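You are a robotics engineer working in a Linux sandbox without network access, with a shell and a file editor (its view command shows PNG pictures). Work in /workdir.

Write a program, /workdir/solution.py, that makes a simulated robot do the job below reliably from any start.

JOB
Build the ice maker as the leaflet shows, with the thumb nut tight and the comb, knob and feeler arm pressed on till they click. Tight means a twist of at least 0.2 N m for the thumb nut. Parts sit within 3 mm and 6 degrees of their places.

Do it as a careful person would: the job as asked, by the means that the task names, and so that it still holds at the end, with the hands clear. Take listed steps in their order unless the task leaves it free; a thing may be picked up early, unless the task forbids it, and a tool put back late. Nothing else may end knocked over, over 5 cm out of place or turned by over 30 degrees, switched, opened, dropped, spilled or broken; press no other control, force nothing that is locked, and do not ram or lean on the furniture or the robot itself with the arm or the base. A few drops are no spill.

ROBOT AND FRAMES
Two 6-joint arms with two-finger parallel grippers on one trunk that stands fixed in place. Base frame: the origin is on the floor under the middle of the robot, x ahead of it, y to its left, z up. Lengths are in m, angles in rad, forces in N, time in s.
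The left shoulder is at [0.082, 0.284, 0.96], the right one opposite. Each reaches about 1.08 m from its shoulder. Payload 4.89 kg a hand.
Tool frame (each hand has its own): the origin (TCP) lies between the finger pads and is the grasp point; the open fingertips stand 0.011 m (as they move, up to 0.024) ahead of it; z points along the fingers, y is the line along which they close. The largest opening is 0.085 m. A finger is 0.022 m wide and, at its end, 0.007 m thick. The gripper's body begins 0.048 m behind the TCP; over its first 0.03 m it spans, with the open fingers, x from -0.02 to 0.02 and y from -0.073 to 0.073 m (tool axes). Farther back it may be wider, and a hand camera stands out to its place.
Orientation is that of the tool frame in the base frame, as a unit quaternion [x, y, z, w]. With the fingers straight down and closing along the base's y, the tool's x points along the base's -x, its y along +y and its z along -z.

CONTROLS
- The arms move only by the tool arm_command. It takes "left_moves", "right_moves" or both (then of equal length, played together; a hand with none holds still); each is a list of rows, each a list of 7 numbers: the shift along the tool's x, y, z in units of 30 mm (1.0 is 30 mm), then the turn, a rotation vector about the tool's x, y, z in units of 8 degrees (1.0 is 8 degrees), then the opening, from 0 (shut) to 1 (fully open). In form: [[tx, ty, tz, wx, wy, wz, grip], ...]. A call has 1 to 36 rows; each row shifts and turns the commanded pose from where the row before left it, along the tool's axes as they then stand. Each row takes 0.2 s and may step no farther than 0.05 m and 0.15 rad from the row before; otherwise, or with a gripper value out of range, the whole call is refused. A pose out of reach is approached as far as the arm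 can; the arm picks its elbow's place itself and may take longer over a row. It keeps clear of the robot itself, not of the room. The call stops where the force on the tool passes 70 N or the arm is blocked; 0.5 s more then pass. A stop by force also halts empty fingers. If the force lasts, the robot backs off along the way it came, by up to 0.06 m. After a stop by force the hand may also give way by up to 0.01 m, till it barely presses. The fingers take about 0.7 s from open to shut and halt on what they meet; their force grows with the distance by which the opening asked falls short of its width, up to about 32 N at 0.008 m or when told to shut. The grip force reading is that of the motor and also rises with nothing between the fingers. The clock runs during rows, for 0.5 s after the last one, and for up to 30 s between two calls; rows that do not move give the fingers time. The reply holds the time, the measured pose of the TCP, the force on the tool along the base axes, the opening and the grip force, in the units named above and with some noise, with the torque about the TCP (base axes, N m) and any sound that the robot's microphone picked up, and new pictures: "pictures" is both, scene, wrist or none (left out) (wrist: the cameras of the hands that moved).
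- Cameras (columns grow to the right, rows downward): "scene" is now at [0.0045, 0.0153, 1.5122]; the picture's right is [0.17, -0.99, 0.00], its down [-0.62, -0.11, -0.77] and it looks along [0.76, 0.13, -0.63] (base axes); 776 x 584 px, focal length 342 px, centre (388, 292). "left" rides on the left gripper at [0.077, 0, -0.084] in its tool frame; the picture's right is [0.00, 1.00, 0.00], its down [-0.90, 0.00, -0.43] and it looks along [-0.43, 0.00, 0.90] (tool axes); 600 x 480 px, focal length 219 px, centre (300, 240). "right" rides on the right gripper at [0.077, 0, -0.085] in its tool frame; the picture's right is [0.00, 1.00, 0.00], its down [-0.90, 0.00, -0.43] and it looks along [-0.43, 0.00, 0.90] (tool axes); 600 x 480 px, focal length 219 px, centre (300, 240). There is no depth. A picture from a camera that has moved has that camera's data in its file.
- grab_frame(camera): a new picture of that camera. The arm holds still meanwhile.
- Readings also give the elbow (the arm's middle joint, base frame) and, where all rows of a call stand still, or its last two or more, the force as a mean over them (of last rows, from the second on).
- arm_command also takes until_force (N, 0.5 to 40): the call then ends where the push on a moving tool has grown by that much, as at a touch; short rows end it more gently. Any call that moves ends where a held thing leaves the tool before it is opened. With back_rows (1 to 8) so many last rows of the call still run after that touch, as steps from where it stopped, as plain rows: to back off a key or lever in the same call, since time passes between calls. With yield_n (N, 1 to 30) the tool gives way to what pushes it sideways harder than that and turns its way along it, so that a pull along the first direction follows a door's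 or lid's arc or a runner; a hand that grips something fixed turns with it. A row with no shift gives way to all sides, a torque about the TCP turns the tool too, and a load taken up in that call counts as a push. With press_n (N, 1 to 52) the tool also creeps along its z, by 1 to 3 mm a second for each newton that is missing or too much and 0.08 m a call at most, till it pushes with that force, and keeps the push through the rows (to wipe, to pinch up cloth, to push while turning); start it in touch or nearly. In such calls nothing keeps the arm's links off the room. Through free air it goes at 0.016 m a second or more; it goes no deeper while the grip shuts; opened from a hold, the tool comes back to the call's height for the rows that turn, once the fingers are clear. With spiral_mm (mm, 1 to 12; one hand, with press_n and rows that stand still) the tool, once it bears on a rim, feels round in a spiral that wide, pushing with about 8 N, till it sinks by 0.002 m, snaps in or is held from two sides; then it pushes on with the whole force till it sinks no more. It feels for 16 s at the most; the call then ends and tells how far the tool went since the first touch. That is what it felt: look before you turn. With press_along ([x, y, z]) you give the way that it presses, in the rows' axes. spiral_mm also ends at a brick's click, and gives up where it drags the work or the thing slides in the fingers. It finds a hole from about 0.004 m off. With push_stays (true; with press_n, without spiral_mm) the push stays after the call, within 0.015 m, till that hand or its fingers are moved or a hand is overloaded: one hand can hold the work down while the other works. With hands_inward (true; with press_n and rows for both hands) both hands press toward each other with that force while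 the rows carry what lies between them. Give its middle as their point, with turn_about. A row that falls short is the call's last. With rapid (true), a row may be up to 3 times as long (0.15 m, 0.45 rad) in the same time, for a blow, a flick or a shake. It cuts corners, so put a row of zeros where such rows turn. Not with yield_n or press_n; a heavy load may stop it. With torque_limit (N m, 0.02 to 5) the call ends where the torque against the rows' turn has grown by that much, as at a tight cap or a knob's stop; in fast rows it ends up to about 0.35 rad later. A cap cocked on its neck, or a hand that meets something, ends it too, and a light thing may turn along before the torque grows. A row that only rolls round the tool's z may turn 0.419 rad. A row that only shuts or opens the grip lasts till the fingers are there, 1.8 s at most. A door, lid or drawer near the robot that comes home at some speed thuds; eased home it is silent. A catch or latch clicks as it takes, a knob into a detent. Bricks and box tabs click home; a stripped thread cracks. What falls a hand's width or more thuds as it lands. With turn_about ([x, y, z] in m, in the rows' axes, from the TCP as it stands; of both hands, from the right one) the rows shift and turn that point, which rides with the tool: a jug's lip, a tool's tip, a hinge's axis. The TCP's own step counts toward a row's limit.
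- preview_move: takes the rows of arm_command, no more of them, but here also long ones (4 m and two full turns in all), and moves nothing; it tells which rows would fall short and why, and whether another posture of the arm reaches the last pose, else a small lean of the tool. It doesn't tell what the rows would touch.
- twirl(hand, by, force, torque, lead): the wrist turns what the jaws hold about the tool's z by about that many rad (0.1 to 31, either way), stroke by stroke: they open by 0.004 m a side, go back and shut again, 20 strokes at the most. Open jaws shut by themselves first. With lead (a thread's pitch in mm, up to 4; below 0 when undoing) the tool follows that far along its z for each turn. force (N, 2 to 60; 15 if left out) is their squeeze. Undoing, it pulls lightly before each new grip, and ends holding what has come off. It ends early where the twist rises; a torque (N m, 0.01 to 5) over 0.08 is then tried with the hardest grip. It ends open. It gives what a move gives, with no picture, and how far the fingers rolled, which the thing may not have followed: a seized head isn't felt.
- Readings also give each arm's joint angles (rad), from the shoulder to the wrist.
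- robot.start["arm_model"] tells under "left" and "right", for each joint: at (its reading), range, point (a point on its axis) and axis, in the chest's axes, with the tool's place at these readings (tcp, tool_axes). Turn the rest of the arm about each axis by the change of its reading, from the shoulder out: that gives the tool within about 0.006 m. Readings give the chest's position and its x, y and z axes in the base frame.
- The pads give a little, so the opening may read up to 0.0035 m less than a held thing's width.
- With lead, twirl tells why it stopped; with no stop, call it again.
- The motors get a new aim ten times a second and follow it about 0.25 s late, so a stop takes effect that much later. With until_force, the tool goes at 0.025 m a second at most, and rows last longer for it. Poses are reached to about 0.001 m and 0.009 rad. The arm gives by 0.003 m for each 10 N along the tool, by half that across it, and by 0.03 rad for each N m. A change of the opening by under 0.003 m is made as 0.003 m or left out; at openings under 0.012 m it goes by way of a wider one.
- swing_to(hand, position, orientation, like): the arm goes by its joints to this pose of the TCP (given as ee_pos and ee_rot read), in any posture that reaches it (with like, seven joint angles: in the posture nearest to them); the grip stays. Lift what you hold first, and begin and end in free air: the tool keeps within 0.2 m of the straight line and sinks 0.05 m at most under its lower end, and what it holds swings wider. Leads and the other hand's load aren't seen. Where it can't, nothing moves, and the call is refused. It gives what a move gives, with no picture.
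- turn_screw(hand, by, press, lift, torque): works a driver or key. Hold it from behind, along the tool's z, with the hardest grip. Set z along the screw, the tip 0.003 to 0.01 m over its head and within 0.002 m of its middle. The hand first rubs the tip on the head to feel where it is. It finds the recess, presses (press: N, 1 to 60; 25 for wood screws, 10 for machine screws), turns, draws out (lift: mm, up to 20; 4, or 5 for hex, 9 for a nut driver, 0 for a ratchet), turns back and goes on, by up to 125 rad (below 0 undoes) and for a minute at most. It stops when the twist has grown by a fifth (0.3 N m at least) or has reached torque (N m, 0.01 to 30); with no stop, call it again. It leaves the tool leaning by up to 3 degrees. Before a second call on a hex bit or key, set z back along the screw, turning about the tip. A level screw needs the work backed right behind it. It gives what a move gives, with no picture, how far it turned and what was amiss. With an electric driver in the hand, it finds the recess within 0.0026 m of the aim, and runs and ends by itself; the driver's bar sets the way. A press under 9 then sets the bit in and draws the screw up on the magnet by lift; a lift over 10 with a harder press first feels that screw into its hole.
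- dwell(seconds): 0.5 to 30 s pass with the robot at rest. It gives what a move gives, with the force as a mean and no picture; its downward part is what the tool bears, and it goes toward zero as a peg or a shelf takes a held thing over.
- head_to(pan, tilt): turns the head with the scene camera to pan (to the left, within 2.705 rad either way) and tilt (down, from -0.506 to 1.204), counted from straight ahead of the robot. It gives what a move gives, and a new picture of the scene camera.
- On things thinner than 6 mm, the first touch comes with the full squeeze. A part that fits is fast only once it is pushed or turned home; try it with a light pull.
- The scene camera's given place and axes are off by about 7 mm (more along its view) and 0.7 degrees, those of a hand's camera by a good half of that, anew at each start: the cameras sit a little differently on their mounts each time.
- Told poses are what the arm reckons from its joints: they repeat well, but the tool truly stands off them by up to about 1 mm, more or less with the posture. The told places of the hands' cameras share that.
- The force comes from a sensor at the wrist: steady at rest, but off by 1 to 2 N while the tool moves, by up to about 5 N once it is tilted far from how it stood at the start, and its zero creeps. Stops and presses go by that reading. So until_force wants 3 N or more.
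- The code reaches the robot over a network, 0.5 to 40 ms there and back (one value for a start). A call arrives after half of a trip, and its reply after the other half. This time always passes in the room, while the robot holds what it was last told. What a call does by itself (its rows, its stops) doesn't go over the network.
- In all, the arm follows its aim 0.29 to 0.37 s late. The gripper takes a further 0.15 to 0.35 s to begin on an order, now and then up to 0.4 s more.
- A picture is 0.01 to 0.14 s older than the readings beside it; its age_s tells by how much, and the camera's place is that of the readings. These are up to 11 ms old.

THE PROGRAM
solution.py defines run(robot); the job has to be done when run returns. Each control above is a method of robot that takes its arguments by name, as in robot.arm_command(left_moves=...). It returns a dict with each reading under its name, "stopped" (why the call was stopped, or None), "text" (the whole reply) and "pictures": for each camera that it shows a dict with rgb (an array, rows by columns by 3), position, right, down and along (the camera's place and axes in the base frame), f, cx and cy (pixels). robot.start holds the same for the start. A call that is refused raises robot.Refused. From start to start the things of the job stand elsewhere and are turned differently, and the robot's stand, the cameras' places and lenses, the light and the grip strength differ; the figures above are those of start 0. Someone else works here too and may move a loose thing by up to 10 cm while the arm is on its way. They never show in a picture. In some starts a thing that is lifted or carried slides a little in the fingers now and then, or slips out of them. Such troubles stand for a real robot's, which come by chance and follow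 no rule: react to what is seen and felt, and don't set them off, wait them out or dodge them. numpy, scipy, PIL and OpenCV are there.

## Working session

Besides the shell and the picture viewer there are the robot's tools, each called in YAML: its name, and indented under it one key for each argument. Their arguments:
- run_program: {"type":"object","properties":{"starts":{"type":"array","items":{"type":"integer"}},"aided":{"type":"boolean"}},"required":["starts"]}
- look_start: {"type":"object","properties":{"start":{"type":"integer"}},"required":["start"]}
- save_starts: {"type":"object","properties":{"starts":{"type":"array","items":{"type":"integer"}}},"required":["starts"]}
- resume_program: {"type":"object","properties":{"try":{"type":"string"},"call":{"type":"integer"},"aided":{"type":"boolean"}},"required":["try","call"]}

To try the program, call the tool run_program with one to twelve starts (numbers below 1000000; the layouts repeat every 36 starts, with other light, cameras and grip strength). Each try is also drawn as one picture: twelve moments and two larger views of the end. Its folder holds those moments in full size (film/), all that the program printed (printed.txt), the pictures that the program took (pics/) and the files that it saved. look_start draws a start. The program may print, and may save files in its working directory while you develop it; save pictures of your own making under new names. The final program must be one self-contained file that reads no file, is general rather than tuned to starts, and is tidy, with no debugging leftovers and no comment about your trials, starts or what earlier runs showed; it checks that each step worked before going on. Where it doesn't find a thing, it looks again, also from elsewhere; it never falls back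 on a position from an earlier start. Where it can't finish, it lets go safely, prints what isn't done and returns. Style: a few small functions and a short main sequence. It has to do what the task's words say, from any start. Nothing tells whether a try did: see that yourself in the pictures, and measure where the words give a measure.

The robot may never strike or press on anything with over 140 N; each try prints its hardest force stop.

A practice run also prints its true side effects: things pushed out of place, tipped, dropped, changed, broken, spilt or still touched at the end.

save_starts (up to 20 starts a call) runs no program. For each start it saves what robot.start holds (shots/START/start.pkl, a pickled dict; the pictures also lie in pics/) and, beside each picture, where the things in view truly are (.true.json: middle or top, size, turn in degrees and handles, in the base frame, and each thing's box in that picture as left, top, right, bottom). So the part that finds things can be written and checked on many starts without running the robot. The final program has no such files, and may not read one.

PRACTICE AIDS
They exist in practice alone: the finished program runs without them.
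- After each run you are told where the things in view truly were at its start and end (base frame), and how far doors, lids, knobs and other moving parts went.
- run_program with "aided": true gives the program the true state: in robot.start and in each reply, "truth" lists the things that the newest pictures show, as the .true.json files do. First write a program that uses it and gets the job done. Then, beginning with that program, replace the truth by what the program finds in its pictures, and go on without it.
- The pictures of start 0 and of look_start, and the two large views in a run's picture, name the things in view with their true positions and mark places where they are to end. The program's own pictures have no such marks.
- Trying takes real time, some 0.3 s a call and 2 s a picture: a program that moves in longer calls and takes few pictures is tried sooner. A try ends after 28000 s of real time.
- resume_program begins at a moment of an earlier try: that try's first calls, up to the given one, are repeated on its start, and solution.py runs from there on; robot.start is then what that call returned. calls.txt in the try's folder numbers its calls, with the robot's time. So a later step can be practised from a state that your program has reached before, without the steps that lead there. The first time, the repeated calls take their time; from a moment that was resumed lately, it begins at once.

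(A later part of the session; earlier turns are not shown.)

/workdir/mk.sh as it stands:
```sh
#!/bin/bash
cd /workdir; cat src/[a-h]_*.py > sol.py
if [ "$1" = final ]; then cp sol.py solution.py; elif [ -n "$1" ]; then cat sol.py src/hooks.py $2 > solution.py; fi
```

```bash
cd /workdir && cat src/e_arm* src/f_plan*
```

```text
# ---------------------------------------------------------------- the arms

DOWN = pose(turn=(0, 180, 0))
HIGH = COUNTER + 100        # whatever travels passes above this


def leaned(T, lean):
    """The pose turned about its own origin by a rotation vector in the base's axes."""
    return pose(T[:3, 3], lean) @ pose(turn=turn_of(T))


def lean_of(tool):
    return tilt_of(tool @ DOWN)


def raised(T, by):
    return pose((0, 0, by)) @ T


def backed(T, by):
    return T @ pose((0, 0, -by))


class Arm:
    def __init__(self, robot, side):
        self.robot, self.side = robot, side
        self.sign = 1 if side == "left" else -1
        self.shoulder = np.array([60, 420 * self.sign, 960])
        self.mount = calibrate(robot.start["pictures"][side])
        self.opening, self.clicked = 85.0, False
        self.load, self.held = None, np.eye(4)      # the part in the fingers and its pose in them
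        self.note(robot.start)

    def note(self, reply):
        turn = Rotation.from_quat(reply[self.side + "_ee_rot"]).as_rotvec(degrees=True)
        self.tool = pose(1000 * np.array(reply[self.side + "_ee_pos"]), turn)
        self.width = 1000 * reply[self.side + "_width"]
        self.force = np.array(reply[self.side + "_ft_force"])
        self.clicked |= any(sound in str(reply.get("heard")) for sound in ("snap", "click"))
        return reply

    def posture(self, T):
        """Spare reach at this tool pose, heading of the arm's plane, and height of the forearm's end."""
        wrist = T[:3, 3] - 242 * T[:3, 2] - self.shoulder
        heading = np.arctan2(wrist[1], wrist[0]) + self.sign * np.arcsin(134 / norm(wrist[:2]))
        ahead = np.array([np.cos(heading), np.sin(heading), 0])
        end = wrist - 100 * unit(np.cross(T[:3, 2], np.cross((0, 0, 1), ahead)))
        return 817 - np.hypot(end @ ahead, end[2]), np.degrees(heading), self.shoulder[2] + end[2]

    def angles(self, T):
        """The tool's lean about the base's x and y, and its yaw as the wrist has to wind it."""
        lean = unit(np.cross((0, 0, -1), T[:3, 2])) * lean_of(T)
        heading = self.posture(T)[1]
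        yaw = yaw_of(leaned(T, -lean) @ DOWN)
        return np.r_[lean[:2], heading + (yaw - heading + 180) % 360 - 180]

    def reaches(self, T):
        """Whether the arm gets there, without its wrist wound up or down on the counter."""
        spare, heading, height = self.posture(T)
        return (spare > 6 and height > HIGH + 10 and abs(self.angles(T)[2] - heading) < 160
                and T[:3, 2] @ flat(yaw=heading)[:3, 0] < 0.66)

    def stretched(self, T):
        """The pose, leaned outward as far as is needed to reach it."""
        outward = unit(np.cross(T[:3, 3] - self.shoulder, (0, 0, 1)))
        for _ in range(20):
            if self.posture(T)[0] > 8:
                break
            T = leaned(T, 2 * outward)
        return T

    def drawn_up(self, T, by):
        """A load goes straight up; empty fingers draw back along themselves."""
        return self.stretched(raised(T, by) if self.load else backed(T, by / -T[2, 2]))

    def lifted(self, T):
        """The pose drawn up till the hand and its load pass over all that is on the counter."""
        ends = np.vstack([(0, 0, 24), *(carry(self.held, self.load.shape.corners) if self.load else ())])
        height = HIGH + 30 * (lean_of(T) > 38)
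        for _ in range(2):
            T = self.drawn_up(T, max(0, height - carry(T, ends)[:, 2].min()))
        return T

    def way_up(self):
        top = self.lifted(self.tool)
        return self.drawn_up(self.tool, min(25, top[2, 3] - self.tool[2, 3])), top

    def command(self, rows, **options):
        rows = [[*map(float, r), self.opening / 85] for r in rows]
        for i in range(0, len(rows), 36):
            reply = self.note(self.robot.arm_command(**{self.side + "_moves": rows[i:i + 36]}, **options))
            if reply["stopped"]:
                break
        if self.load and (self.width < 3 or "left the tool" in str(reply["stopped"])):
            part, T, self.load, self.held = self.load, self.tool @ self.held, None, np.eye(4)
            raise Astray(part, T, "has slipped out of the fingers")
        return reply

    def move(self, *way, step=40.0, **options):
        """Goes in straight lines through these poses; tells whether it was stopped."""
        rows, T = [], self.tool
        for goal in way:
            ends = [np.r_[P[:3, 3], self.angles(P)] for P in (T, goal)]
            change = ends[1] - ends[0]
            count = int(max(norm(change[:3]) / step, norm(change[3:]) / 7)) + 1
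            for x in np.linspace(*ends, count + 1)[1:]:
                after = pose(x[:3], (*x[3:5], 0)) @ flat(yaw=x[5]) @ DOWN
                rows.append(np.r_[(inv(T) @ after)[:3, 3] / 30, turn_of(inv(T) @ after) / 8])
                T = after
        return self.command(rows, **options)["stopped"]

    def go(self, *way, **options):
        """Moves through what should be free air."""
        stopped = self.move(*way, **options)
        if stopped or norm(self.force) > 25 or norm(self.tool[:3, 3] - way[-1][:3, 3]) > 20:
            raise Mishap(f"the {self.side} arm did not get through")

    def settle(self, goal):
        """Corrects till the joints, which stick a little, have the tool or its load at the goal."""
        held = self.held
        self.go(goal @ inv(held), step=15)
        for _ in range(6):
            miss = inv(goal) @ self.tool @ held
            if norm(miss[:2, 3]) < 0.45 and abs(miss[2, 3]) < 1.2 and abs(turn_of(miss)).max() < 0.45:
                break
            self.go(self.tool @ held @ pose(-0.7 * miss[:3, 3], -0.7 * turn_of(miss)) @ inv(held))

    def lower(self, goal, clear):
        """Lets the tool or its load down till it bears."""
        self.settle(raised(goal, clear))
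        self.move(raised(goal, -3) @ inv(self.held), step=1.5, until_force=6)

    def height_over(self, goal):
        return (self.tool @ self.held - goal)[2, 3]

    def let_go(self, play):
        self.load, self.held = None, np.eye(4)
        self.set_opening(self.width + play)
        self.go(*self.way_up(), step=15)

    def set_opening(self, width):
        self.opening = min(85.0, width)
        self.command(np.zeros((1, 6)))

    def look(self):
        picture = self.command(np.zeros((1, 6)), pictures="wrist")["pictures"][self.side]
        return View(picture, self.tool[:3, 3], self.mount, self.width)


# ---------------------------------------------------------------- choosing grips and places

LEANS = (0, 10, -10, 20, -20, 30, -30)
NEARLY_UPRIGHT, NEARLY_SIDEWAYS = 22, 125       # tilts from which a part tips on by itself


@dataclass
class Hold:
    """One way for one arm to hold a part."""
    arm: Arm
    tool: np.ndarray    # in the part's frame
    width: float
    opening: float
    cost: float


def twins(part, T):
    """The poses in which the part looks the same as at T."""
    return [T @ flat(yaw=yaw) for yaw in range(0, 360, part.period or 30)]


def holds_of(part, arms, leans=(0,), grips=None):
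    for arm, (rank, (x, y, z, yaw, width)), flip, lean in product(
            arms, enumerate(grips or part.grips), (0, 180), leans):
        tips = flat(x, y, z + 9 * abs(np.sin(np.radians(lean))), yaw + flip + 90)
        tool = backed(tips @ DOWN @ pose(turn=(0, lean, 0)), tip_length(width))
        opening = min(85, width + part.play)
        if not (lean and clash(hand_shape(round(opening)), tool, part.shape, np.eye(4), 0.5)):
            yield Hold(arm, tool, width, opening, 150 * (part.period == 360 and rank > 0))


def bearing(part, tool, width):
    """The area, in square mm, on which the worse placed of the two pads bears on the part."""
    pad = np.mgrid[-10:11, :1, -19.5:0].reshape(3, -1).T
    return min(part.shape.holds(carry(tool, pad + (0, y, tip_length(width)))).sum()
               for y in (width / 2 - 0.8, 0.8 - width / 2))


@cache
def odd_holds(part, arm):
    """Holds from all sides, for a part that has fallen over or is hard to get at."""
    holds, play = [], min(8, part.play)
    for (x, y, z, yaw, width), lean, aside, depth in product(
            part.pinches, range(0, 360, 10), (0, 4, -4, 8, -8), (9, 5, 2)):
        line = pose((x, y, z), (90, 0, 0) if yaw is None else (0, 0, yaw + 90))
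        tool = line @ pose(turn=(0, lean, 0)) @ pose((aside, 0, depth - tip_length(width)))
        if bearing(part, tool, width) > 10 and not clash(hand_shape(round(width + play)), tool, part.shape, np.eye(4), 1):
            cost = 400 - 15 * depth + 8 * abs(aside)
            holds += [Hold(arm, tool @ flat(yaw=flip), width, width + play, cost) for flip in (0, 180)]
    return holds


def hold_in(arm):
    return Hold(arm, inv(arm.held), arm.width, min(85, arm.width + arm.load.play), 0)


def in_reach(hold, T, rise=25):
    return all(hold.arm.reaches(backed(T @ hold.tool, by)) for by in (0, rise))


def strain(hold, T):
    """Grows as the hand leans or turns its camera away from the robot, and as the arm reaches out."""
    tool = T @ hold.tool
    return abs(hold.arm.angles(tool)[2]) + max(0, 60 - hold.arm.posture(tool)[0]) + 8 * lean_of(tool)


def has_room(hold, T, things, margin=2.4):
    bodies = hand_shape(round(hold.opening)), BULK
    return not any(clash(body, T @ hold.tool, *thing, margin) for body in bodies for thing in things)


def from_above(hold, T):
    """Whether the hand comes down steeply enough and stays off the counter."""
    tool = T @ hold.tool
    bodies = hand_shape(round(hold.width)), hand_shape(round(hold.opening)), BULK
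    return lean_of(tool) < 56 and all(carry(tool, body.corners)[:, 2].min() > COUNTER + 0.3 for body in bodies)


def suiting(holds, rest):
    return [hold for hold in holds if from_above(hold, rest)]


def tipped(part, T, tilt):
    """The part resting at this tilt, toward the same side as at T."""
    side = flat(yaw=np.degrees(np.arctan2(*T[2, :2])))
    return resting(part, T @ inv(side) @ pose(turn=(tilt - tilt_of(T), 0, 0)) @ side)


def landed(part, T):
    """How the part comes to lie when it is let go of at T."""
    tilt = {NEARLY_UPRIGHT: 0, NEARLY_SIDEWAYS: 90}.get(round(tilt_of(T)), tilt_of(T))
    return flat(*middle_of(part, T)) @ tipped(part, T, tilt)


def between(T1, T2, count=5):
    move = inv(T1) @ T2
    return [T1 @ pose(s * move[:3, 3], s * turn_of(move)) for s in np.linspace(0, 1, count)]


class Layout:
    """Where the things are, and what follows from that for the arms."""

    def __init__(self, arms):
        self.arms = arms
        self.where = {}     # poses of the mold and of the loose parts
        self.built = {}     # poses of the parts that are in, in the mold's frame
        self.area = None    # outline of the patch of counter on which the kit was laid out
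        self.back = np.inf  # the x beyond which tall things may stand
        self.misses = []    # tool poses at which a grip has failed

    def around(self, part=None, T=None):
        """The other things, given this pose of one of them; what is built goes with the mold."""
        poses = self.where | ({} if T is None else {part: T})
        poses |= {other: poses[MOLD] @ seat for other, seat in self.built.items()}
        poses |= {arm.load: arm.tool @ arm.held for arm in self.arms if arm.load}
        return [(other.shape, S) for other, S in poses.items() if other is not part]

    def mark_area(self):
        corners = np.vstack([carry(T, shape.corners) for shape, T in self.around()])[:, :2]
        front = corners * (0, 1) + (corners[:, 0].min(), 0)
        self.area = ConvexHull(np.vstack([corners, front]))
        self.back = middle_of(MOLD, self.where[MOLD])[0] + 110

    def on_area(self, part, T):
        sides = self.area.equations
        return (carry(T, part.shape.corners)[:, :2] @ sides[:, :2].T + sides[:, 2]).max() < 6

    def can_take(self, hold, part, T):
        """Whether the hand gets there, with camera and wrist clear of what stands behind the kit."""
        tool = T @ hold.tool
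        return (from_above(hold, T) and (tool @ MOUNT)[0, 3] < self.back
                and (tool[0, 2] > -0.2 or backed(tool, 380)[0, 3] < self.back - 40)
                and in_reach(hold, T) and has_room(hold, T, self.around(part)))

    def missed(self, tool):
        offs = (inv(miss) @ tool for miss in self.misses)
        return any(norm(off[:3, 3]) < 3 and abs(off.diagonal()).min() > 0.98 for off in offs)

    def takes(self, part, holds):
        """Those of the holds with which the part can be taken as it lies, the best first."""
        T = self.where[part]
        return sorted((hold for hold in holds if self.can_take(hold, part, T) and not self.missed(T @ hold.tool)),
                      key=lambda hold: hold.cost + strain(hold, T))

    def puts(self, part, holds, M, margin=0.2):
        """The holds with which the part goes into a mold at M, each with the seat that suits it best."""
        maker, found = [(MOLD.shape, np.eye(4)), *((p.shape, T) for p, T in self.built.items())], []
        for hold in holds:
            seats = [seat for seat in twins(part, pose(part.place))
                     if in_reach(hold, M @ seat, part.entry + 6)]
            seat = min(seats, key=lambda seat: strain(hold, M @ seat), default=None)
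            if seats and has_room(hold, seat, maker, margin):
                found.append((hold, seat))
        return found

    def direct_way(self, part):
        def cost(way):
            return way[0].cost + strain(way[0], self.where[part]) + strain(way[0], self.where[MOLD] @ way[1])
        holds = self.takes(part, holds_of(part, self.arms)) if tilt_of(self.where[part]) < 15 else ()
        return min(self.puts(part, holds, self.where[MOLD]), key=cost, default=None)

    def hemmed_in(self, part, T, M):
        """Whether the part would be struck as the mold goes to M, or be out of grasp beside it."""
        finished = [(MOLD.shape, M)] + [(other.shape, M @ pose(other.place)) for other in STEPS]
        path = between(self.where[MOLD], M)[1:] if M is not self.where[MOLD] else ()
        return (any(clash(MOLD.shape, P, part.shape, T, 10) for P in path)
                or not any(has_room(hold, T, finished, 5) for hold in holds_of(part, self.arms[:1])))

    def free_spots(self, part, rest, T, M):
        """Poses of the part, the way up that rest has, with room all round; the nearest to T first."""
        grid = np.mgrid[500:1000:20, -660:660:20].reshape(2, -1).T
        grid = grid[np.argsort(norm(grid - middle_of(part, T), axis=1))]
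        for margin, xy, turn in product((20, 8), grid, sorted(range(-180, 180, 30), key=abs)):
            S = flat(*xy, 0, yaw_of(T) + turn) @ rest
            if (self.on_area(part, S) and not any(clash(part.shape, S, *thing, margin) for thing in self.around(part))
                    and not (tilt_of(rest) < 1 and self.hemmed_in(part, S, M))):
                yield S

    def stages(self, part, M):
        """Ways up to set the part down in, each with holds to get it there and holds to go on with."""
        T, upright = self.where[part], resting(part, np.eye(4))
        puts = [hold for hold, _ in self.puts(part, holds_of(part, self.arms), M)]
        yield upright, self.takes(part, holds_of(part, self.arms, LEANS)), puts
        holds = [hold for arm in self.arms for hold in odd_holds(part, arm)]
        takes = self.takes(part, holds)
        yield upright, takes, puts
        if tilt_of(T) > 50:
            yield tipped(part, T, NEARLY_UPRIGHT), takes, puts
            sides = rests_at(part, product((90, NEARLY_SIDEWAYS), range(0, 360, 90)))
            for rest in (resting(part, T), *sides):
                yield rest, takes, suiting(holds, upright) + suiting(holds, tipped(part, rest, NEARLY_UPRIGHT))
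            yield resting(part, T), takes, [hold for rest in sides if tilt_of(T) > 135 for hold in suiting(holds, rest)]

    def relay(self, part, M):
        """A hold and a spot to set the part down at, on its way into a mold at M."""
        for rest, takes, onward in self.stages(part, M):
            takes, onward = suiting(takes, rest)[:40], suiting(onward, landed(part, rest))[:200]
            for S in self.free_spots(part, rest, self.where[part], M) if takes and onward else ():
                after = landed(part, S)
                if any(in_reach(hold, after, 50) and self.can_take(hold, part, after) for hold in onward):
                    for hold in takes:
                        if self.can_take(hold, part, S):
                            return hold, S
        self.misses.clear()
        raise Astray(part, self.where[part], "cannot be taken as it lies")

    def arms_for(self, part, M):
        over = M @ flat(*part.place) @ flat(*part.grips[0][:2], part.grips[0][2] + part.entry + 30) @ DOWN
        return [arm for arm in self.arms if arm.posture(over)[0] > 12]

    def in_the_way(self, M):
        return [part for part, T in self.where.items() if part is not MOLD and self.hemmed_in(part, T, M)]

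    def mold_spot(self):
        """The handiest pose of the mold in which an upright hand reaches all its empty places."""
        M, todo = self.where[MOLD], [part for part in STEPS if part not in self.built]
        if all(self.arms_for(part, M) for part in todo):
            return M
        takers = {part: {hold.arm for hold in self.takes(part, holds_of(part, self.arms))}
                  for part in todo if part in self.where}
        spots = []
        for x, y in product(range(-160, 1, 10), range(-100, 101, 10)):
            S = pose((x, y, 0)) @ M
            arms = {part: set(self.arms_for(part, S)) for part in todo}
            if all(arms.values()) and self.on_area(MOLD, pose((20, 0, 0)) @ S):
                spots.append((np.hypot(x, y) + 15 * sum(not arms[p] & takers[p] for p in takers), S))
        if not spots:
            raise Mishap("there is no room to draw the mold nearer")
        spots.sort(key=lambda spot: spot[0])
        return min(spots[:60], key=lambda spot: spot[0] + 25 * len(self.in_the_way(spot[1])))[1]
```

```bash
cd /workdir && cat src/g_bench* src/h_main* src/hooks.py; cat dry.py x3.py mkx.py lg
```

```text
# ---------------------------------------------------------------- the work

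OUTLOOKS = (((820, 400, 0), (760, 270, 0), (830, 130, 0)),      # x, y and yaw of the left hand
            ((720, 500, 30), (830, 300, -40), (700, 90, 0)))
SNUG = (1, 0.2, 0.6, 0.3, 0.6, 0.3)     # how far a part may be off its grip, in the tool's axes
SLIDES = grid_of_moves(x=np.arange(-8, 8.1, 0.8), z=range(-4, 10), tip=range(-16, 17))
PIVOTS = grid_of_moves(yaw=np.arange(-25, 25, 0.5))


class Bench(Layout):
    def park(self, arm):
        if arm.tool[1, 3] * arm.sign < 460:
            arm.go(*arm.way_up(), flat(520, 480 * arm.sign, 1080) @ DOWN)

    def travel(self, arm, goal):
        """Brings the hand over the goal; it turns well short of what stands behind the kit."""
        for other in self.arms:
            if other is not arm:
                self.park(other)
        way = [*arm.way_up(), arm.lifted(goal)]
        if abs(arm.angles(arm.tool)[2] - arm.angles(goal)[2]) > 20:
            way[2:2] = [pose((min(0, self.back - 110 - T[0, 3]), 0, 0)) @ T for T in way[1:]]
        arm.go(*way)

    def survey(self):
        """Looks over the counter, from further places as long as something is missing."""
        views, missing = [], sorted((MOLD, *STEPS), key=lambda part: -len(part.shape.points))
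        for outlooks in OUTLOOKS:
            for arm, (x, y, yaw) in product(self.arms, outlooks):
                self.travel(arm, arm.stretched(flat(x, y * arm.sign, 1075, yaw * arm.sign) @ DOWN))
                views.append(arm.look())
            chart = Chart(views, (520, -660), (1060, 700))
            for part in missing:
                if found := detect(part, chart, self.around):
                    self.where[part] = found[0]
            missing = [part for part in missing if part not in self.where]
            if not missing:
                break
        if MOLD in missing:
            raise Mishap("the mold is not to be seen")
        self.mark_area()

    def look_round(self, place, height):
        """Pictures of a place on the counter from three sides, from this height or as near to it as is free."""
        arm, views = min(self.arms, key=lambda arm: -place[1] * arm.sign), []
        arm.opening = 85
        for yaw in (0, 60, -60):
            tool = flat(*place, COUNTER + height, yaw) @ pose((height / 4, 0, 0)) @ DOWN
            tool[0, 3] = min(tool[0, 3], self.back - 65)
            while any(clash(hand_shape(85), arm.stretched(tool), *thing, 15) for thing in self.around()):
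                tool = raised(tool, 10)
            self.travel(arm, arm.stretched(tool))
            arm.move(arm.stretched(tool), until_force=5)
            views.append(arm.look())
        return views

    def search(self, part, place, height, reach):
        """Pictures of a place, and the poses in which they show the part within reach of it."""
        views, fallen = self.look_round(place, height), part is not MOLD
        chart = Chart(views, place - reach, place + reach, self.around(part) if fallen else ())
        return views, detect(part, chart, self.around, fallen)

    def confirm(self, part, T):
        """Takes a close look at what seems to be the part; tells whether it is."""
        self.where[part] = T
        views, found = self.search(part, middle_of(part, T), 65, part.shape.size.max() / 2 + 45)
        if found and likeness(part.shape, found[0], views, self.around(part, found[0])) > part.plain + 0.12:
            self.where[part] = settled(part, found[0])
            return True
        if part is not MOLD:
            del self.where[part]
        return False

    def hunt(self, part, near):
        """Looks for a thing, first near the given pose and then all over the counter."""
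        self.built.pop(part, None)
        near = self.where.get(part, near)
        seat = min(twins(part, pose(part.place)), key=lambda seat: abs(yaw_of(inv(self.where[MOLD] @ seat) @ near)))
        start, low, high = middle_of(part, near), self.area.min_bound[1], self.area.max_bound[1]
        places = [np.array((self.back - 160, y)) for y in np.linspace(low + 50, high - 50, 4)]
        for place in (start, *sorted(places, key=lambda place: norm(place - start))):
            views, found = self.search(part, place, 150, 220)
            rival = likeness(part.shape, found[0], views, self.around(part)) - 0.07 if found else 0
            if part is not MOLD and self.in_seat(part, seat, views, part.proud) > max(part.plain, rival):
                self.where.pop(part, None)
                self.built[part] = seat
                return
            if any(self.confirm(part, T) for T in apart(part, found)[:3]):
                return
        raise Mishap(f"the {part.name} is not to be seen")

    def sight(self, part, view):
        """Brings the pose of a thing on the counter up to date; tells whether it has been moved."""
        def like(T):
            return likeness(part.shape, T, [view], self.around(part, T))

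        before = self.where[part]
        T = refine(part.shape, settled(part, before), [view], self.around(part))
        if like(T) < (0.6 if part is MOLD else 0.73) and lies_flat(part, before):
            middle = middle_of(part, before)
            found = detect(part, Chart([view], middle - 210, middle + 210), self.around)
            if found and like(found[0]) > like(T) + 0.05:
                T = found[0]
        if like(T) < part.plain - 0.05:
            raise Astray(part, before, "is not where it was")
        self.where[part] = T if part.period == 360 else T @ flat(yaw=yaw_of(inv(T) @ before))
        return gap_between(part, before, T) > 8

    def expect(self, part, view):
        if self.sight(part, view):
            raise Moved(f"the {part.name} has been moved")

    def pick(self, part, hold):
        arm = hold.arm
        arm.opening = 85
        self.travel(arm, self.where[part] @ hold.tool)
        self.expect(part, arm.look())
        clear = min(35, tip_length(hold.width) + 6 - carry(inv(hold.tool), part.shape.corners)[:, 2].min())
        arm.opening = hold.opening
        arm.go(backed(self.where[part] @ hold.tool, clear))
        self.expect(part, arm.look())
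        T = settled(part, self.where[part])
        arm.settle(backed(T @ hold.tool, clear))
        blocked = arm.move(T @ hold.tool, step=3, until_force=5) and norm((T @ hold.tool - arm.tool)[:3, 3]) > 2
        if not blocked:
            arm.set_opening(0)
        if blocked or abs(arm.width - hold.width) > 2:
            self.misses.append(T @ hold.tool)
            raise Astray(part, T, "could not be gripped properly")
        off = inv(arm.tool) @ T @ hold.tool
        arm.load, arm.held = part, pose(off[:3, 3] * (1, 0, 1), turn_of(off) * (0, 1, 0)) @ inv(hold.tool)
        if part is not MOLD:
            del self.where[part]

    def measure(self, arm):
        """Finds how the load sits in the fingers; returns the picture that it took for that."""
        view, part = arm.look(), arm.load
        x, z, tip = SLIDES[:, 0, 3], SLIDES[:, 2, 3], SLIDES[:, 0, 2]
        doubts = 0.035 * abs(x) + np.maximum(0.012 * z, -0.035 * z) + (0.7 if part.period == 360 else 1.7) * abs(tip)
        T = refine(part.shape, view.tool @ arm.held, [view], self.around(part),
                   SLIDES, SNUG, backed(view.tool, -20), doubts)
        turned = aligned(part, T, [view], self.around(part))
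        arm.held = inv(view.tool) @ turned
        if abs(yaw_of(inv(T) @ turned)) > 20:
            raise Mishap(f"the {part.name} has turned in the fingers")
        return view

    def set_down(self, arm, spot):
        part = arm.load
        self.travel(arm, spot @ inv(arm.held))
        self.measure(arm)
        arm.lower(spot, 6)
        self.where[part] = landed(part, spot)
        arm.let_go(min(8, part.play))

    def shift(self, part, M):
        """Takes a part and sets it down elsewhere; one that had fallen over is then looked at anew."""
        hold, spot = self.relay(part, M)
        fallen = not lies_flat(part, self.where[part])
        self.pick(part, hold)
        self.set_down(hold.arm, spot)
        if fallen and not self.confirm(part, self.where[part]):
            raise Astray(part, spot, "is not where it was set down")

    def make_room(self):
        """Draws the mold into reach, if need be, and clears away what would be in its way."""
        M = self.mold_spot()
        for part in self.in_the_way(M):
            self.shift(part, M)
        if M is not self.where[MOLD]:
            holds = [hold for hold in self.takes(MOLD, holds_of(MOLD, self.arms, LEANS))
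                     if self.can_take(hold, MOLD, M)]
            if not holds:
                raise Mishap("the mold is out of reach")
            arm = holds[0].arm
            self.pick(MOLD, holds[0])
            arm.go(raised(M, 0.5) @ inv(arm.held), step=8)
            self.where[MOLD] = arm.tool @ arm.held
            arm.let_go(MOLD.play)
            self.sight(MOLD, arm.look())

    def insert(self, arm):
        """Lowers the load into its place, feeling for it if need be; returns its seat."""
        part = arm.load
        for _ in range(4):
            ways = self.puts(part, [hold_in(arm)], self.where[MOLD], -1.5)
            if not ways:
                raise Mishap(f"the {part.name} cannot be put in as it is held")
            seat = ways[0][1]
            self.travel(arm, self.where[MOLD] @ seat @ inv(arm.held))
            if self.sight(MOLD, self.measure(arm)):
                continue
            arm.go(raised(self.where[MOLD] @ seat, part.entry + 5) @ inv(arm.held), step=15)
            if self.sight(MOLD, self.measure(arm)):
                continue
            goal, limit = self.where[MOLD] @ seat, part.proud + part.slack
            arm.lower(goal, part.entry + 3)
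            if arm.height_over(goal) > limit:
                self.measure(arm)
            if arm.height_over(goal) > limit:
                arm.command(np.zeros((4, 6)), press_n=9, spiral_mm=3)
            if arm.height_over(goal) <= limit:
                return seat
        raise Astray(part, self.where[MOLD], "does not go in")

    def put_in(self, part):
        if part not in self.where:
            raise Astray(part, self.where[MOLD], "has not been seen")
        self.make_room()
        for _ in range(4):
            if not self.direct_way(part):
                self.shift(part, self.where[MOLD])
        way = self.direct_way(part)
        if not way:
            raise Mishap(f"the {part.name} is not to hand")
        arm = way[0].arm
        self.pick(part, way[0])
        for each in self.arms:
            each.clicked = False
        self.built[part] = self.insert(arm)
        arm.let_go(part.play)
        self.inspect(arm, part, part.proud)

    def in_seat(self, part, seat, views, proud):
        """How well the pictures show the part in its place."""
        goal, others = raised(self.where[MOLD] @ seat, proud), self.around(part)
        T = aligned(part, fit(part.shape, goal, views, (1, 1, 0.5, 0.5, 0.5, 2), others), views, others)
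        return likeness(part.shape, T, views, others) * (abs(yaw_of(inv(goal) @ T)) < 5)

    def inspect(self, arm, part, proud=0):
        arm.set_opening(85)
        view = arm.look()
        self.sight(MOLD, view)
        if self.in_seat(part, self.built[part], [view], proud) < part.plain:
            raise Astray(part, self.where[MOLD] @ self.built[part], "is not seen in its place")

    def reach_for(self, part, grips):
        """Brings a hand over a part that is on the mold; returns the arm and the tool's goal."""
        ways = self.puts(part, holds_of(part, self.arms, grips=grips), self.where[MOLD])
        if not ways:
            raise Mishap(f"the {part.name} is out of reach")
        hold, seat = min(ways, key=lambda way: strain(way[0], self.where[MOLD] @ way[1])
                         + norm((self.where[MOLD] @ way[1] - way[0].arm.tool)[:3, 3]))
        self.travel(hold.arm, self.where[MOLD] @ seat @ hold.tool)
        self.expect(MOLD, hold.arm.look())
        return hold.arm, self.where[MOLD] @ seat @ hold.tool

    def clicked(self):
        return any(arm.clicked for arm in self.arms)

    def press(self, part):
        """Presses a part home with the shut fingertips."""
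        arm, hover = self.reach_for(part, [(0, 0, part.shape.corners[:, 2].max() + 6, 0, 0)])
        arm.set_opening(0)
        arm.lower(raised(hover, -6), 8)
        for force in (15, 25, 35, 50):
            if not self.clicked():
                arm.command(np.zeros((8, 6)), press_n=force)
        arm.move(raised(arm.tool, 15))
        arm.go(*arm.way_up(), step=15)
        if not self.clicked():
            raise Mishap(f"the {part.name} has not clicked")
        self.inspect(arm, part)

    def tighten(self, part):
        """Runs the nut down its stud till the twist tells that it is tight."""
        arm, grip = self.reach_for(part, [(0, 0, 4 + part.proud, 0, 24.7)])
        arm.set_opening(34)
        arm.settle(raised(grip, 15))
        arm.settle(grip)
        for _ in range(5):
            if arm.note(arm.robot.twirl(hand=arm.side, by=31, lead=0.8, torque=0.3))["stopped"]:
                break
        arm.set_opening(0)
        tight = "torque" in str(arm.command([(0, 0, 0, 0, 0, 0.25)] * 15, torque_limit=0.25)["stopped"])
        arm.let_go(12)
        view, M = arm.look(), self.where[MOLD]
        self.where[MOLD] = refine(MOLD.shape, M, [view], self.around(MOLD), PIVOTS, about=M @ pose(part.place))
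        self.sight(MOLD, view)
        if not tight:
            raise Mishap(f"the {part.name} does not get tight")

    def free_hands(self):
        """Sets down what the hands hold, and opens them."""
        for arm in self.arms:
            part = arm.load
            if part in STEPS:
                T, hold = arm.tool @ arm.held, hold_in(arm)
                rests = resting(part, np.eye(4)), tipped(part, T, NEARLY_UPRIGHT), resting(part, T)
                spot = next((S for rest in rests if from_above(hold, rest)
                             for S in self.free_spots(part, rest, T, self.where[MOLD])
                             if self.can_take(hold, part, S)), None)
                if spot is None:
                    raise Mishap(f"there is no room to set the {part.name} down")
                self.set_down(arm, spot)
            elif arm.opening < 85:
                arm.let_go(8)
            arm.set_opening(85)

    def fit_part(self, part):
        """One step of the leaflet."""
        if part not in self.built:
            self.put_in(part)
        if part in CLICKING:
            self.press(part)
        if part is NUT:
            self.tighten(part)

    def persist(self, part, tries=12):
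        """Does a step; after a mishap it frees the hands, finds what is astray and tries again."""
        trouble, astray = None, []
        for _ in range(tries):
            try:
                if trouble:
                    self.free_hands()
                while astray:
                    self.hunt(astray[-1].part, astray[-1].near)
                    astray.pop()
                return self.fit_part(part)
            except Mishap as mishap:
                print(f"Trouble: {mishap}.")
                trouble = mishap
                if isinstance(mishap, Astray):
                    astray.append(mishap)
                elif not isinstance(mishap, Moved):
                    astray.append(Astray(MOLD, self.where[MOLD], "may have been pushed"))
        raise trouble


def run(robot):
    bench = Bench([Arm(robot, side) for side in ("left", "right")])
    todo = list(STEPS)
    try:
        bench.survey()
        while todo:
            bench.persist(todo[0])
            todo.pop(0)
    except (Mishap, robot.Refused) as trouble:
        print(f"Gave up: {trouble}. Not done: {', '.join(part.name for part in todo)}.")
    with suppress(Mishap, robot.Refused):
        bench.free_hands()
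        for arm in bench.arms:
            bench.park(arm)


# ======================================================================= DEV HOOKS
import pickle, time, sys
np.set_printoptions(suppress=True, linewidth=220, precision=2)
LOGF = open('log.txt', 'w'); NV = [0]; NCALL = [-2]; LAST = [None]
_print = print
def log(*a): _print(*a, file=LOGF, flush=True)
SAID = [None]
def print(*a):
    if a != SAID[0]: _print(*a)
    SAID[0] = a; log(*a)
def show(T): return None if T is None else np.r_[T[:3, 3], turn_of(T)].round(2)
KNOWN = ('stopped', 'text', 'time', 'pictures', 'truth', 'arm_model')
_note = Arm.note
def note(self, r):
    _note(self, r); NCALL[0] += 1; LAST[0] = r
    extra = {k: v for k, v in r.items() if k not in KNOWN and not k.startswith(('left', 'right', 'chest', 'head', 'stopped'))}
    log('    %d' % NCALL[0], self.side[0], r['time'], self.tool[:3, 3].round(1), self.angles(self.tool).round(1), 'w%.1f/%.0f' % (self.width, r[self.side + '_grasp_force']), 'F', self.force, 'T', r[self.side + '_torque'], (r["stopped"] or "")[:110], extra or "")
    return r
Arm.note = note
_vinit = View.__init__
def vinit(self, picture, tcp, mount, width):
    _vinit(self, picture, tcp, mount, width); self.n = NV[0]; NV[0] += 1
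    p = dict(picture); p['rgb'] = cv2.imencode('.png', p['rgb'])[1]; p['truth'] = (LAST[0] or {}).get('truth')
    with open('views%d.pkl' % (self.n // 60), 'ab') as f: pickle.dump((p, np.array(tcp), mount, width), f)
    log('  view', self.n)
View.__init__ = vinit
def spy(owner, name, before=None, after=None):
    fn = getattr(owner, name) if owner else globals()[name]
    def wrapped(*a, **k):
        if before: before(*a, **k)
        r = fn(*a, **k)
        if after: after(r, *a, **k)
        return r
    setattr(owner, name, wrapped) if owner else globals().__setitem__(name, wrapped)
def nm(a): return [x.name if isinstance(x, Part) else x.side if isinstance(x, Arm) else (x.arm.side, x.cost, show(x.tool)) if isinstance(x, Hold) else show(x) if isinstance(x, np.ndarray) else repr(x) for x in a]
for n_ in ('survey', 'put_in', 'pick', 'set_down', 'insert', 'press', 'tighten', 'free_hands', 'hunt', 'shift'):
    spy(Bench, n_, lambda self, *a, n_=n_, **k: log('==' + n_, NCALL[0], *nm(a)))
STATE = {}
def snap(self, *a, **k):
    STATE[NCALL[0]] = dict(where={p.name: T for p, T in self.where.items()}, built={p.name: T for p, T in self.built.items()}, area=None if self.area is None else self.area.points, back=self.back,
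                           arms=[(a.mount, a.opening, a.load and a.load.name, a.held) for a in self.arms])
    pickle.dump(STATE, open('state.pkl', 'wb'))
for n_ in ('put_in', 'press', 'tighten', 'free_hands', 'insert', 'survey'): spy(Bench, n_, snap)
spy(None, 'detect', after=lambda r, part, *a, **k: log(' detect', part.name, len(r), *[(show(T), round(tilt_of(T))) for T in r[:1]]))
B4 = [None, None]
def sight_after(r, self, part, view):
    T = self.where[part]; log(' sight', part.name, round(merit_of(part, T, [view], self.around(part)), 2), 'd', show(inv(B4[0]) @ T), show(T))
    with open('sight.pkl', 'ab') as f: pickle.dump((view.n, part.name, B4[0], T, [(NAME[s], S) for s, S in self.around(part)]), f)
NAME = {p.shape: p.name for p in (MOLD, *STEPS)}
spy(Bench, 'sight', lambda self, part, *a: B4.__setitem__(0, self.where[part]), sight_after)
def measure_after(r, self, arm):
    shape, T = arm.load.shape, r.tool @ arm.held; a = pose((0, 0, 20))
    log(' held', arm.load.name, round(likeness(shape, T, [r], self.around(arm.load)), 2), 'd', show(inv(a) @ arm.held @ inv(B4[1]) @ a), show(T))
    with open('held.pkl', 'ab') as f: pickle.dump((r.n, arm.load.name, B4[1], arm.held, [(NAME[s], S) for s, S in self.around(arm.load)]), f)
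spy(Bench, 'measure', lambda self, arm: B4.__setitem__(1, arm.held), measure_after)
spy(Arm, 'lower', after=lambda r, self, goal, *a: log(' lowered', self.load and self.load.name, round(self.height_over(goal), 2), show(inv(goal) @ self.tool @ self.held)))

spy(Bench, 'in_seat', after=lambda r, self, part, seat, views, proud: log(' in_seat', part.name, round(float(r), 2), len(views)))
spy(Bench, 'hunt', snap)
from dev import *
import sys
class R: start=pickle.load(open('shots/0/start.pkl','rb'))
arms=[Arm(R,s) for s in ('left','right')]
for s in map(int,sys.argv[1:]) if sys.argv[1:] else range(36):
    t0=time.time(); L=Layout(arms); L.where=truth(s); out=[]
    miss=[p.name for p in STEPS if p not in L.where]; L.mark_area()
    try:
        M=L.mold_spot()
        for p in L.in_the_way(M):
            h,S_=L.relay(p,M); out.append('clear:%s(%s%d,%d)'%(p.name.split()[-1],h.arm.side[0],h.cost,norm((S_-L.where[p])[:2,3]))); L.where[p]=S_
        if M is not L.where[MOLD]:
            out.append('pull%s'%(M-L.where[MOLD])[:2,3].round())
            h=[h for h in L.takes(MOLD,holds_of(MOLD,arms,LEANS)) if L.can_take(h,MOLD,M)][0]; out.append('%s%d'%(h.arm.side[0],h.cost)); L.where[MOLD]=M
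        for p in STEPS:
            if p not in L.where: continue
            w=L.direct_way(p)
            if not w:
                h,S_=L.relay(p,M); out.append('relay:%s(%s%d,%d)'%(p.name.split()[-1],h.arm.side[0],h.cost,norm((S_-L.where[p])[:2,3]))); L.where[p]=S_; w=L.direct_way(p)
            if w[0].cost: out.append('alt:'+p.name.split()[-1])
            L.built[p]=w[1]; del L.where[p]
    except (Mishap,IndexError) as e: out.append('FAIL %r'%e)
    print(s,*out,miss or '','%.0fs'%(time.time()-t0),flush=True)
# practice harness: lets parts fall on their way, to exercise the recovery
import zlib
PENDING=set(); RNG=[None]
_insert=Bench.insert
def insert(self,arm):
    part=arm.load
    if part in PENDING:
        PENDING.discard(part); rng=RNG[0]
        seat=self.puts(part,[hold_in(arm)],self.where[MOLD],-1.5)[0][1]
        for o in self.arms:
            if o is not arm: self.park(o)
        arm.go(*arm.way_up()); rows=[]
        arm.command=lambda r,**k:(rows.extend(r),{'stopped':None})[1]
        arm.move(arm.lifted(self.where[MOLD]@seat@inv(arm.held))); del arm.command
        k=int(rng.integers(max(1,len(rows)-1))); w=arm.width
        rows=[[*map(float,r),0 if i<k else (w+4)/85] for i,r in enumerate(rows)][:min(36,k+3)]+[[0]*6+[(w+4)/85]]
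        arm.note(arm.robot.arm_command(**{arm.side+'_moves':rows[:36]}))
        T=arm.tool@arm.held; arm.load,arm.held=None,np.eye(4); arm.set_opening(0); log('DROP',part.name,show(T))
        raise Astray(part,T,'has slipped out of the fingers')
    return _insert(self,arm)
_hunt=Bench.hunt; HUNTS={}
def hunt(self,part,near):
    HUNTS[part]=HUNTS.get(part,0)+1
    if HUNTS[part]>4: raise Mishap('enough')
    return _hunt(self,part,near)
Bench.hunt=hunt
Bench.insert=insert
def told(r,self,part,near):
    t=LAST[0].get('truth'); t=t['things'] if isinstance(t,dict) else t or []
    for x in t:
        if x['name'].endswith(part.name): log('  TRUTH',x['name'],x['centre'],'tilt',x.get('tilt'),'| found',None if part not in self.where else (carry(self.where[part],part.shape.middle).round(),round(tilt_of(self.where[part]))))
spy(Bench,'hunt',after=told)
def run(robot):
    b=Bench([Arm(robot,s) for s in ('left','right')]); b.survey(); rng=RNG[0]=np.random.default_rng(zlib.crc32(robot.start['pictures']['left']['rgb'].tobytes()))
    PENDING.update(p for p in STEPS if rng.random()<.5)
    for part in STEPS:
        try: b.persist(part)
        except Mishap as e:
            print('FAILED',part.name,e); log('FAILED',part.name,e)
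            with suppress(Mishap): b.free_hands()
            b.where.pop(part,None)
    for a in b.arms: b.park(a)
# python mkx.py RUN CALL file.py : dev solution that restores the state saved at/before CALL
import sys,pickle,base64,os
run,call,fn=sys.argv[1],int(sys.argv[2]),sys.argv[3]
S=pickle.load(open(f'/workdir/runs/{run}/state.pkl','rb')); k=max(k for k in S if k<=call); print('state of call',k)
os.system('./mk.sh dev empty.py')
open('solution.py','a').write('''
import base64
SAVED=pickle.loads(base64.b64decode(%r)); PN={p.name:p for p in (MOLD,*STEPS)}
def restore(robot):
    arms=[]
    for side,(mount,opening,load,held) in zip(('left','right'),SAVED['arms']):
        globals()['calibrate']=lambda p,m=mount:m
        robot.start.setdefault('pictures',{}); robot.start['pictures'].setdefault(side,None)
        a=Arm(robot,side); a.opening=opening if load else max(opening,a.width); a.load=PN.get(load); a.held=held; arms.append(a)
    b=Bench(arms); b.where={PN[k]:T for k,T in SAVED['where'].items()}; b.built={PN[k]:T for k,T in SAVED['built'].items()}
    b.area=ConvexHull(SAVED['area']); b.back=SAVED['back']; NCALL[0]=%d
    return b
'''%(base64.b64encode(pickle.dumps(S[k])),call)+open(fn).read())
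#!/bin/bash
grep -v "^    [0-9-]" /workdir/runs/$1/log.txt | grep -v "^  view" | cut -c1-${2:-170}
```

```bash
cd /workdir && ./mk.sh dev empty.py && export OMP_NUM_THREADS=1 && (timeout 550 python dry.py $(seq 0 17) > d_a.txt 2>&1 & timeout 550 python dry.py $(seq 18 35) > d_b.txt 2>&1; wait); cat d_a.txt d_b.txt > dry2.txt; paste -d'\n' dry.txt dry2.txt | cut -c1-200; cat dev.py
```

```text
0  1s
0  1s
1 clear:arm(r0,14) pull[-40.  10.] r0 relay:comb(l0,187) relay:thermostat(l0,118)  9s
1 clear:arm(r0,14) pull[-40.  10.] r0 relay:comb(l0,187) relay:thermostat(l0,118)  8s
2 clear:knob(l0,10) pull[-40. -10.] l0  4s
2 clear:knob(l0,10) pull[-40. -10.] l0  4s
3 clear:arm(l0,124) pull[-90. -10.] l0 alt:arm  3s
3 clear:arm(l0,124) pull[-90. -10.] l0 alt:arm  3s
4 pull[-20.   0.] l0  4s
4 pull[-20.   0.] l0  3s
5 clear:nut(l0,45) pull[-40. -10.] l0 relay:knob(r0,27)  5s
5 clear:nut(l0,45) pull[-40. -10.] l0 relay:knob(r0,27)  5s
6 alt:rake relay:comb(l0,164) relay:thermostat(l0,116)  6s
6 alt:rake relay:comb(l0,164) relay:thermostat(l0,116)  5s
7 pull[  0. -10.] r0 relay:cup(l0,120) relay:comb(l150,145)  6s
7 pull[  0. -10.] r0 relay:cup(l0,120) relay:comb(l150,145)  5s
8 clear:nut(l0,29) clear:arm(l0,61) pull[-40. -10.] l0 relay:comb(l0,13) alt:arm  7s
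8 clear:nut(l0,29) clear:arm(l0,61) pull[-40. -10.] l0 relay:comb(l0,13) alt:arm  6s
9 clear:arm(r0,37) pull[-40. -10.] l0  4s
9 clear:arm(r0,37) pull[-40. -10.] l0  3s
10 clear:arm(l0,23) pull[-40. -10.] l0 alt:arm  3s
10 clear:arm(l0,23) pull[-40. -10.] l0 alt:arm  3s
11 alt:rake relay:module(r0,13)  1s
11 alt:rake relay:module(r0,13)  1s
12 pull[-30. -30.] l0 relay:nut(r0,124)  5s
12 pull[-30. -30.] l0 relay:nut(r0,124)  5s
13 alt:rake relay:thermostat(l0,154) relay:module(r0,10)  4s
13 alt:rake relay:thermostat(l0,154) relay:module(r0,10)  4s
14 relay:nut(r0,38)  2s
14 relay:nut(r0,38)  2s
15 pull[-40. -30.] r0 relay:comb(l150,87) ['thermostat'] 3s
15 pull[-40. -30.] r0 relay:comb(l150,87) ['thermostat'] 3s
16 clear:arm(l0,28) pull[-40. -10.] l0  3s
16 clear:arm(l0,28) pull[-40. -10.] l0  3s
17 alt:rake relay:thermostat(l0,26)  2s
17 alt:rake relay:thermostat(l0,26)  2s
18 relay:comb(l0,209) relay:thermostat(l0,186) relay:module(r0,9)  11s
18 relay:comb(l0,209) relay:thermostat(l0,186) relay:module(r0,9)  10s
19 pull[-30. -30.] l0  3s
19 pull[-30. -30.] l0  3s
20 pull[-20.   0.] r0 relay:comb(l0,40) relay:nut(r0,42)  4s
20 pull[-20.   0.] r0 relay:comb(l0,40) relay:nut(r0,42)  4s
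21 clear:nut(l0,32) pull[-40. -10.] l0  5s
21 clear:nut(l0,32) pull[-40. -10.] l0  5s
22 alt:rake relay:thermostat(l0,56)  3s
22 alt:rake relay:thermostat(l0,56)  3s
23 pull[-20.   0.] l0 relay:comb(l0,2) relay:module(r0,7)  4s
23 pull[-20.   0.] l0 relay:comb(l0,2) relay:module(r0,7)  4s
24 pull[-20.   0.] l0 relay:thermostat(l0,28)  5s
24 pull[-20.   0.] l0 relay:thermostat(l0,28)  4s
25 pull[-20.   0.] l0  3s
25 pull[-20.   0.] l0  3s
26 relay:rake(l0,66) alt:rake relay:thermostat(l0,104)  6s
26 relay:rake(l0,66) alt:rake relay:thermostat(l0,104)  5s
27  1s
27  1s
28 relay:rake(l0,105)  1s
28 relay:rake(l0,105)  1s
29 clear:arm(r0,38) pull[-40.  10.] r0 relay:rake(l0,46) alt:rake relay:comb(l150,198)  6s
29 clear:arm(r0,38) pull[-40.  10.] r0 relay:rake(l0,46) alt:rake relay:comb(l150,198)  5s
30 pull[-10.  20.] r0 relay:comb(l0,131) relay:thermostat(l0,110)  9s
30 pull[-10.  20.] r0 relay:comb(l0,131) relay:thermostat(l0,110)  7s
31 clear:module(r0,42) clear:knob(l0,33) clear:arm(l0,14) pull[-70.   0.] l0 alt:arm  6s
31 clear:module(r0,42) clear:knob(l0,33) clear:arm(l0,14) pull[-70.   0.] l0 alt:arm  5s
32 alt:rake  1s
32 alt:rake  1s
33 pull[-40.  10.] r0 relay:comb(l0,50) relay:thermostat(l0,128)  8s
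33 pull[-40.  10.] r0 relay:comb(l0,50) relay:thermostat(l0,128)  7s
34 pull[-40.  10.] r0 relay:rake(l0,32) alt:rake relay:comb(l0,312) relay:thermostat(l0,20)  7s
34 pull[-40.  10.] r0 relay:rake(l0,32) alt:rake relay:comb(l0,312) relay:thermostat(l0,20)  6s
35 pull[-50.   0.] l0 relay:nut(r0,24)  4s
35 pull[-50.   0.] l0 relay:nut(r0,24)  4s
import sol as S, pickle, cv2, numpy as np, glob, time
from sol import *
from sheet import tile,gam
np.set_printoptions(suppress=True,linewidth=200,precision=2)
LAY=pickle.load(open('/workdir/layouts.pkl','rb'))
NAMES={'mold':('ice mold',(-13.3,10.6)),'ejector rake':('ejector rake',(-6.5,0)),'fill cup':('fill cup',(-7,0)),'stripper comb':('stripper comb',(0,-9)),'thermostat':('mold thermostat',(0,0)),'drive module':('drive module',(4.5,0)),'head cover':('head cover',(0,0)),'thumb nut':('thumb nut',(0,0)),'size knob':('size knob',(0,0)),'feeler arm':('feeler arm',(66,0))}
def truth(start):
    L=LAY[start%36]; out={}
    for p in (MOLD,)+STEPS:
        n,o=NAMES[p.name]; t=L['things'].get(n) if p is not MOLD else dict(centre=L['mold'],yaw=-90)
        if t: out[p]=flat(t['centre'][0]*1e3,t['centre'][1]*1e3,885,t['yaw'])@flat(*o)
    return out
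def ov(start):
    P=pickle.load(open(f'/workdir/data/ov/{start}.pkl','rb')); V=[]; M={}
    for i,p in enumerate(P):
        p['rgb']=cv2.imdecode(p['rgb'],1)
        if i%5==0: M[p['side']]=calibrate(p)
        else: V.append(View(p,p['tcp']*1e3,M[p['side']],85))
    return V,M
STARTS=[37, 39, 41, 42, 48, 51, 56, 60, 63, 65, 67, 70]
def overlay(v,items,size=500,half=None,others=(),centre=None):
    E=[v.across(*e) for e in (v.edges_of(s,T,[o for o in list(items)+list(others) if o[0] is not s]) for s,T in items) if len(e[0])]
    if not E: return np.zeros((size,size,3),np.uint8)
    uv=np.vstack([e[0] for e in E]); n=np.vstack([e[1] for e in E]); u0=E[0][0]
    c=(u0.min(0)+u0.max(0))/2 if centre is None else v.pixel(np.array(centre)); h=half or np.ptp(u0,axis=0).max()/2+10; s=size/2/h
    im=gam(cv2.warpAffine(v.rgb.astype(np.uint8)[...,::-1],np.array([[s,0,size/2-s*c[0]],[0,s,size/2-s*c[1]]]),(size,size),flags=cv2.INTER_CUBIC))
    off,g=v.nearest_edge(uv,n,1.5)
    for q,o,gg in zip((uv-c)*s+size/2,off,g): cv2.circle(im,tuple((q*16).round().astype(int).tolist()),14,(0,255,0) if abs(o)<.6 and gg>3 else (0,0,255),-1,cv2.LINE_AA,4)
    return im[::-1,::-1].copy()
def err(A,B):
    D=inv(A)@B; return np.r_[D[:3,3],turn_of(D)]
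def views(run):
    V=[]
    for fn in sorted(glob.glob(f'/workdir/runs/{run}/views*.pkl')):
        f=open(fn,'rb')
        while True:
            try: p,tcp,m,w=pickle.load(f)
            except EOFError: break
            p['rgb']=cv2.imdecode(p['rgb'],1); V.append(View(p,tcp,m,w))
    return V
PN={p.name:p for p in (MOLD,)+STEPS}
def state(run,call):
    S_=pickle.load(open(f'/workdir/runs/{run}/state.pkl','rb')); s=S_[max(k for k in S_ if k<=call)]
    L=Layout([]); L.where={PN[k]:T for k,T in s['where'].items()}; L.built={PN[k]:T for k,T in s['built'].items()}; return L
def helds(run,kind='held'):
    f=open(f'/workdir/runs/{run}/{kind}.pkl','rb'); out=[]
    while True:
        try: n,name,b4,aft,th=pickle.load(f)
        except EOFError: return out
        out.append((n,PN[name],b4,aft,[(PN[k].shape,T) for k,T in th]))
def P6(*v): return pose(v[:3],v[3:])
def thaw(d):
    v=View.__new__(View); v.rgb=cv2.imdecode(d['rgb'],1).astype(np.float32); v.f=d['f']; v.centre=d['centre']; v.tool=d['tool']; v.camera=d['camera']; v.hand=hand_shape(d['width']),v.tool; return v
def freeze(v): return dict(rgb=cv2.imencode('.png',v.rgb.astype(np.uint8))[1],f=v.f,centre=v.centre,tool=v.tool,camera=v.camera,width=[k for k in range(86) if hand_shape(k) is v.hand[0]][0])
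def crop(v,c,half,size=300):
    uv=v.pixel(np.array(c,float)); h=half*v.f/carry(inv(v.camera),c)[2]; s=size/2/h
    return gam(cv2.warpAffine(v.rgb.astype(np.uint8)[...,::-1],np.array([[s,0,size/2-s*uv[0]],[0,s,size/2-s*uv[1]]]),(size,size),flags=cv2.INTER_CUBIC))[::-1,::-1].copy()
def drops(): return sum((pickle.load(open('/workdir/data/drops%s.pkl'%k,'rb')) for k in 'AB'),[])
def nearest_twin(part, T, like):
    yaw = yaw_of(inv(T) @ like)
    return T @ flat(yaw=part.period * round(yaw / part.period) if part.period else yaw)
def falls():
    out=[]
    for run in sorted(glob.glob('/workdir/runs/02[89]_start*')):
        for d in pickle.load(open(run+'/drops.pkl','rb')):
            d['run']=run.split('/')[-1]; d['t']=[t for t in d['truth'] if t][-1]; d['c']=np.array(d['t']['centre'])*1e3; d['P']=PN[d['part']]
            d['others']=[(PN[k].shape,T) for k,T in d['others']]; out.append(d)
    return out
_RAW={}
def fall_views(d):
    if d['run'] not in _RAW:
        _RAW.clear(); L=[]
        for fn in sorted(glob.glob(f"/workdir/runs/{d['run']}/views*.pkl")):
            f=open(fn,'rb')
            while True:
                try: L.append(pickle.load(f))
                except EOFError: break
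        _RAW[d['run']]=L
    V=[]
    for p,tcp,m,w in _RAW[d['run']][d['views']:d['views']+6]:
        p=dict(p); p['rgb']=cv2.imdecode(p['rgb'],1); V.append(View(p,tcp,m,w))
    return V[:3],V[3:]
```

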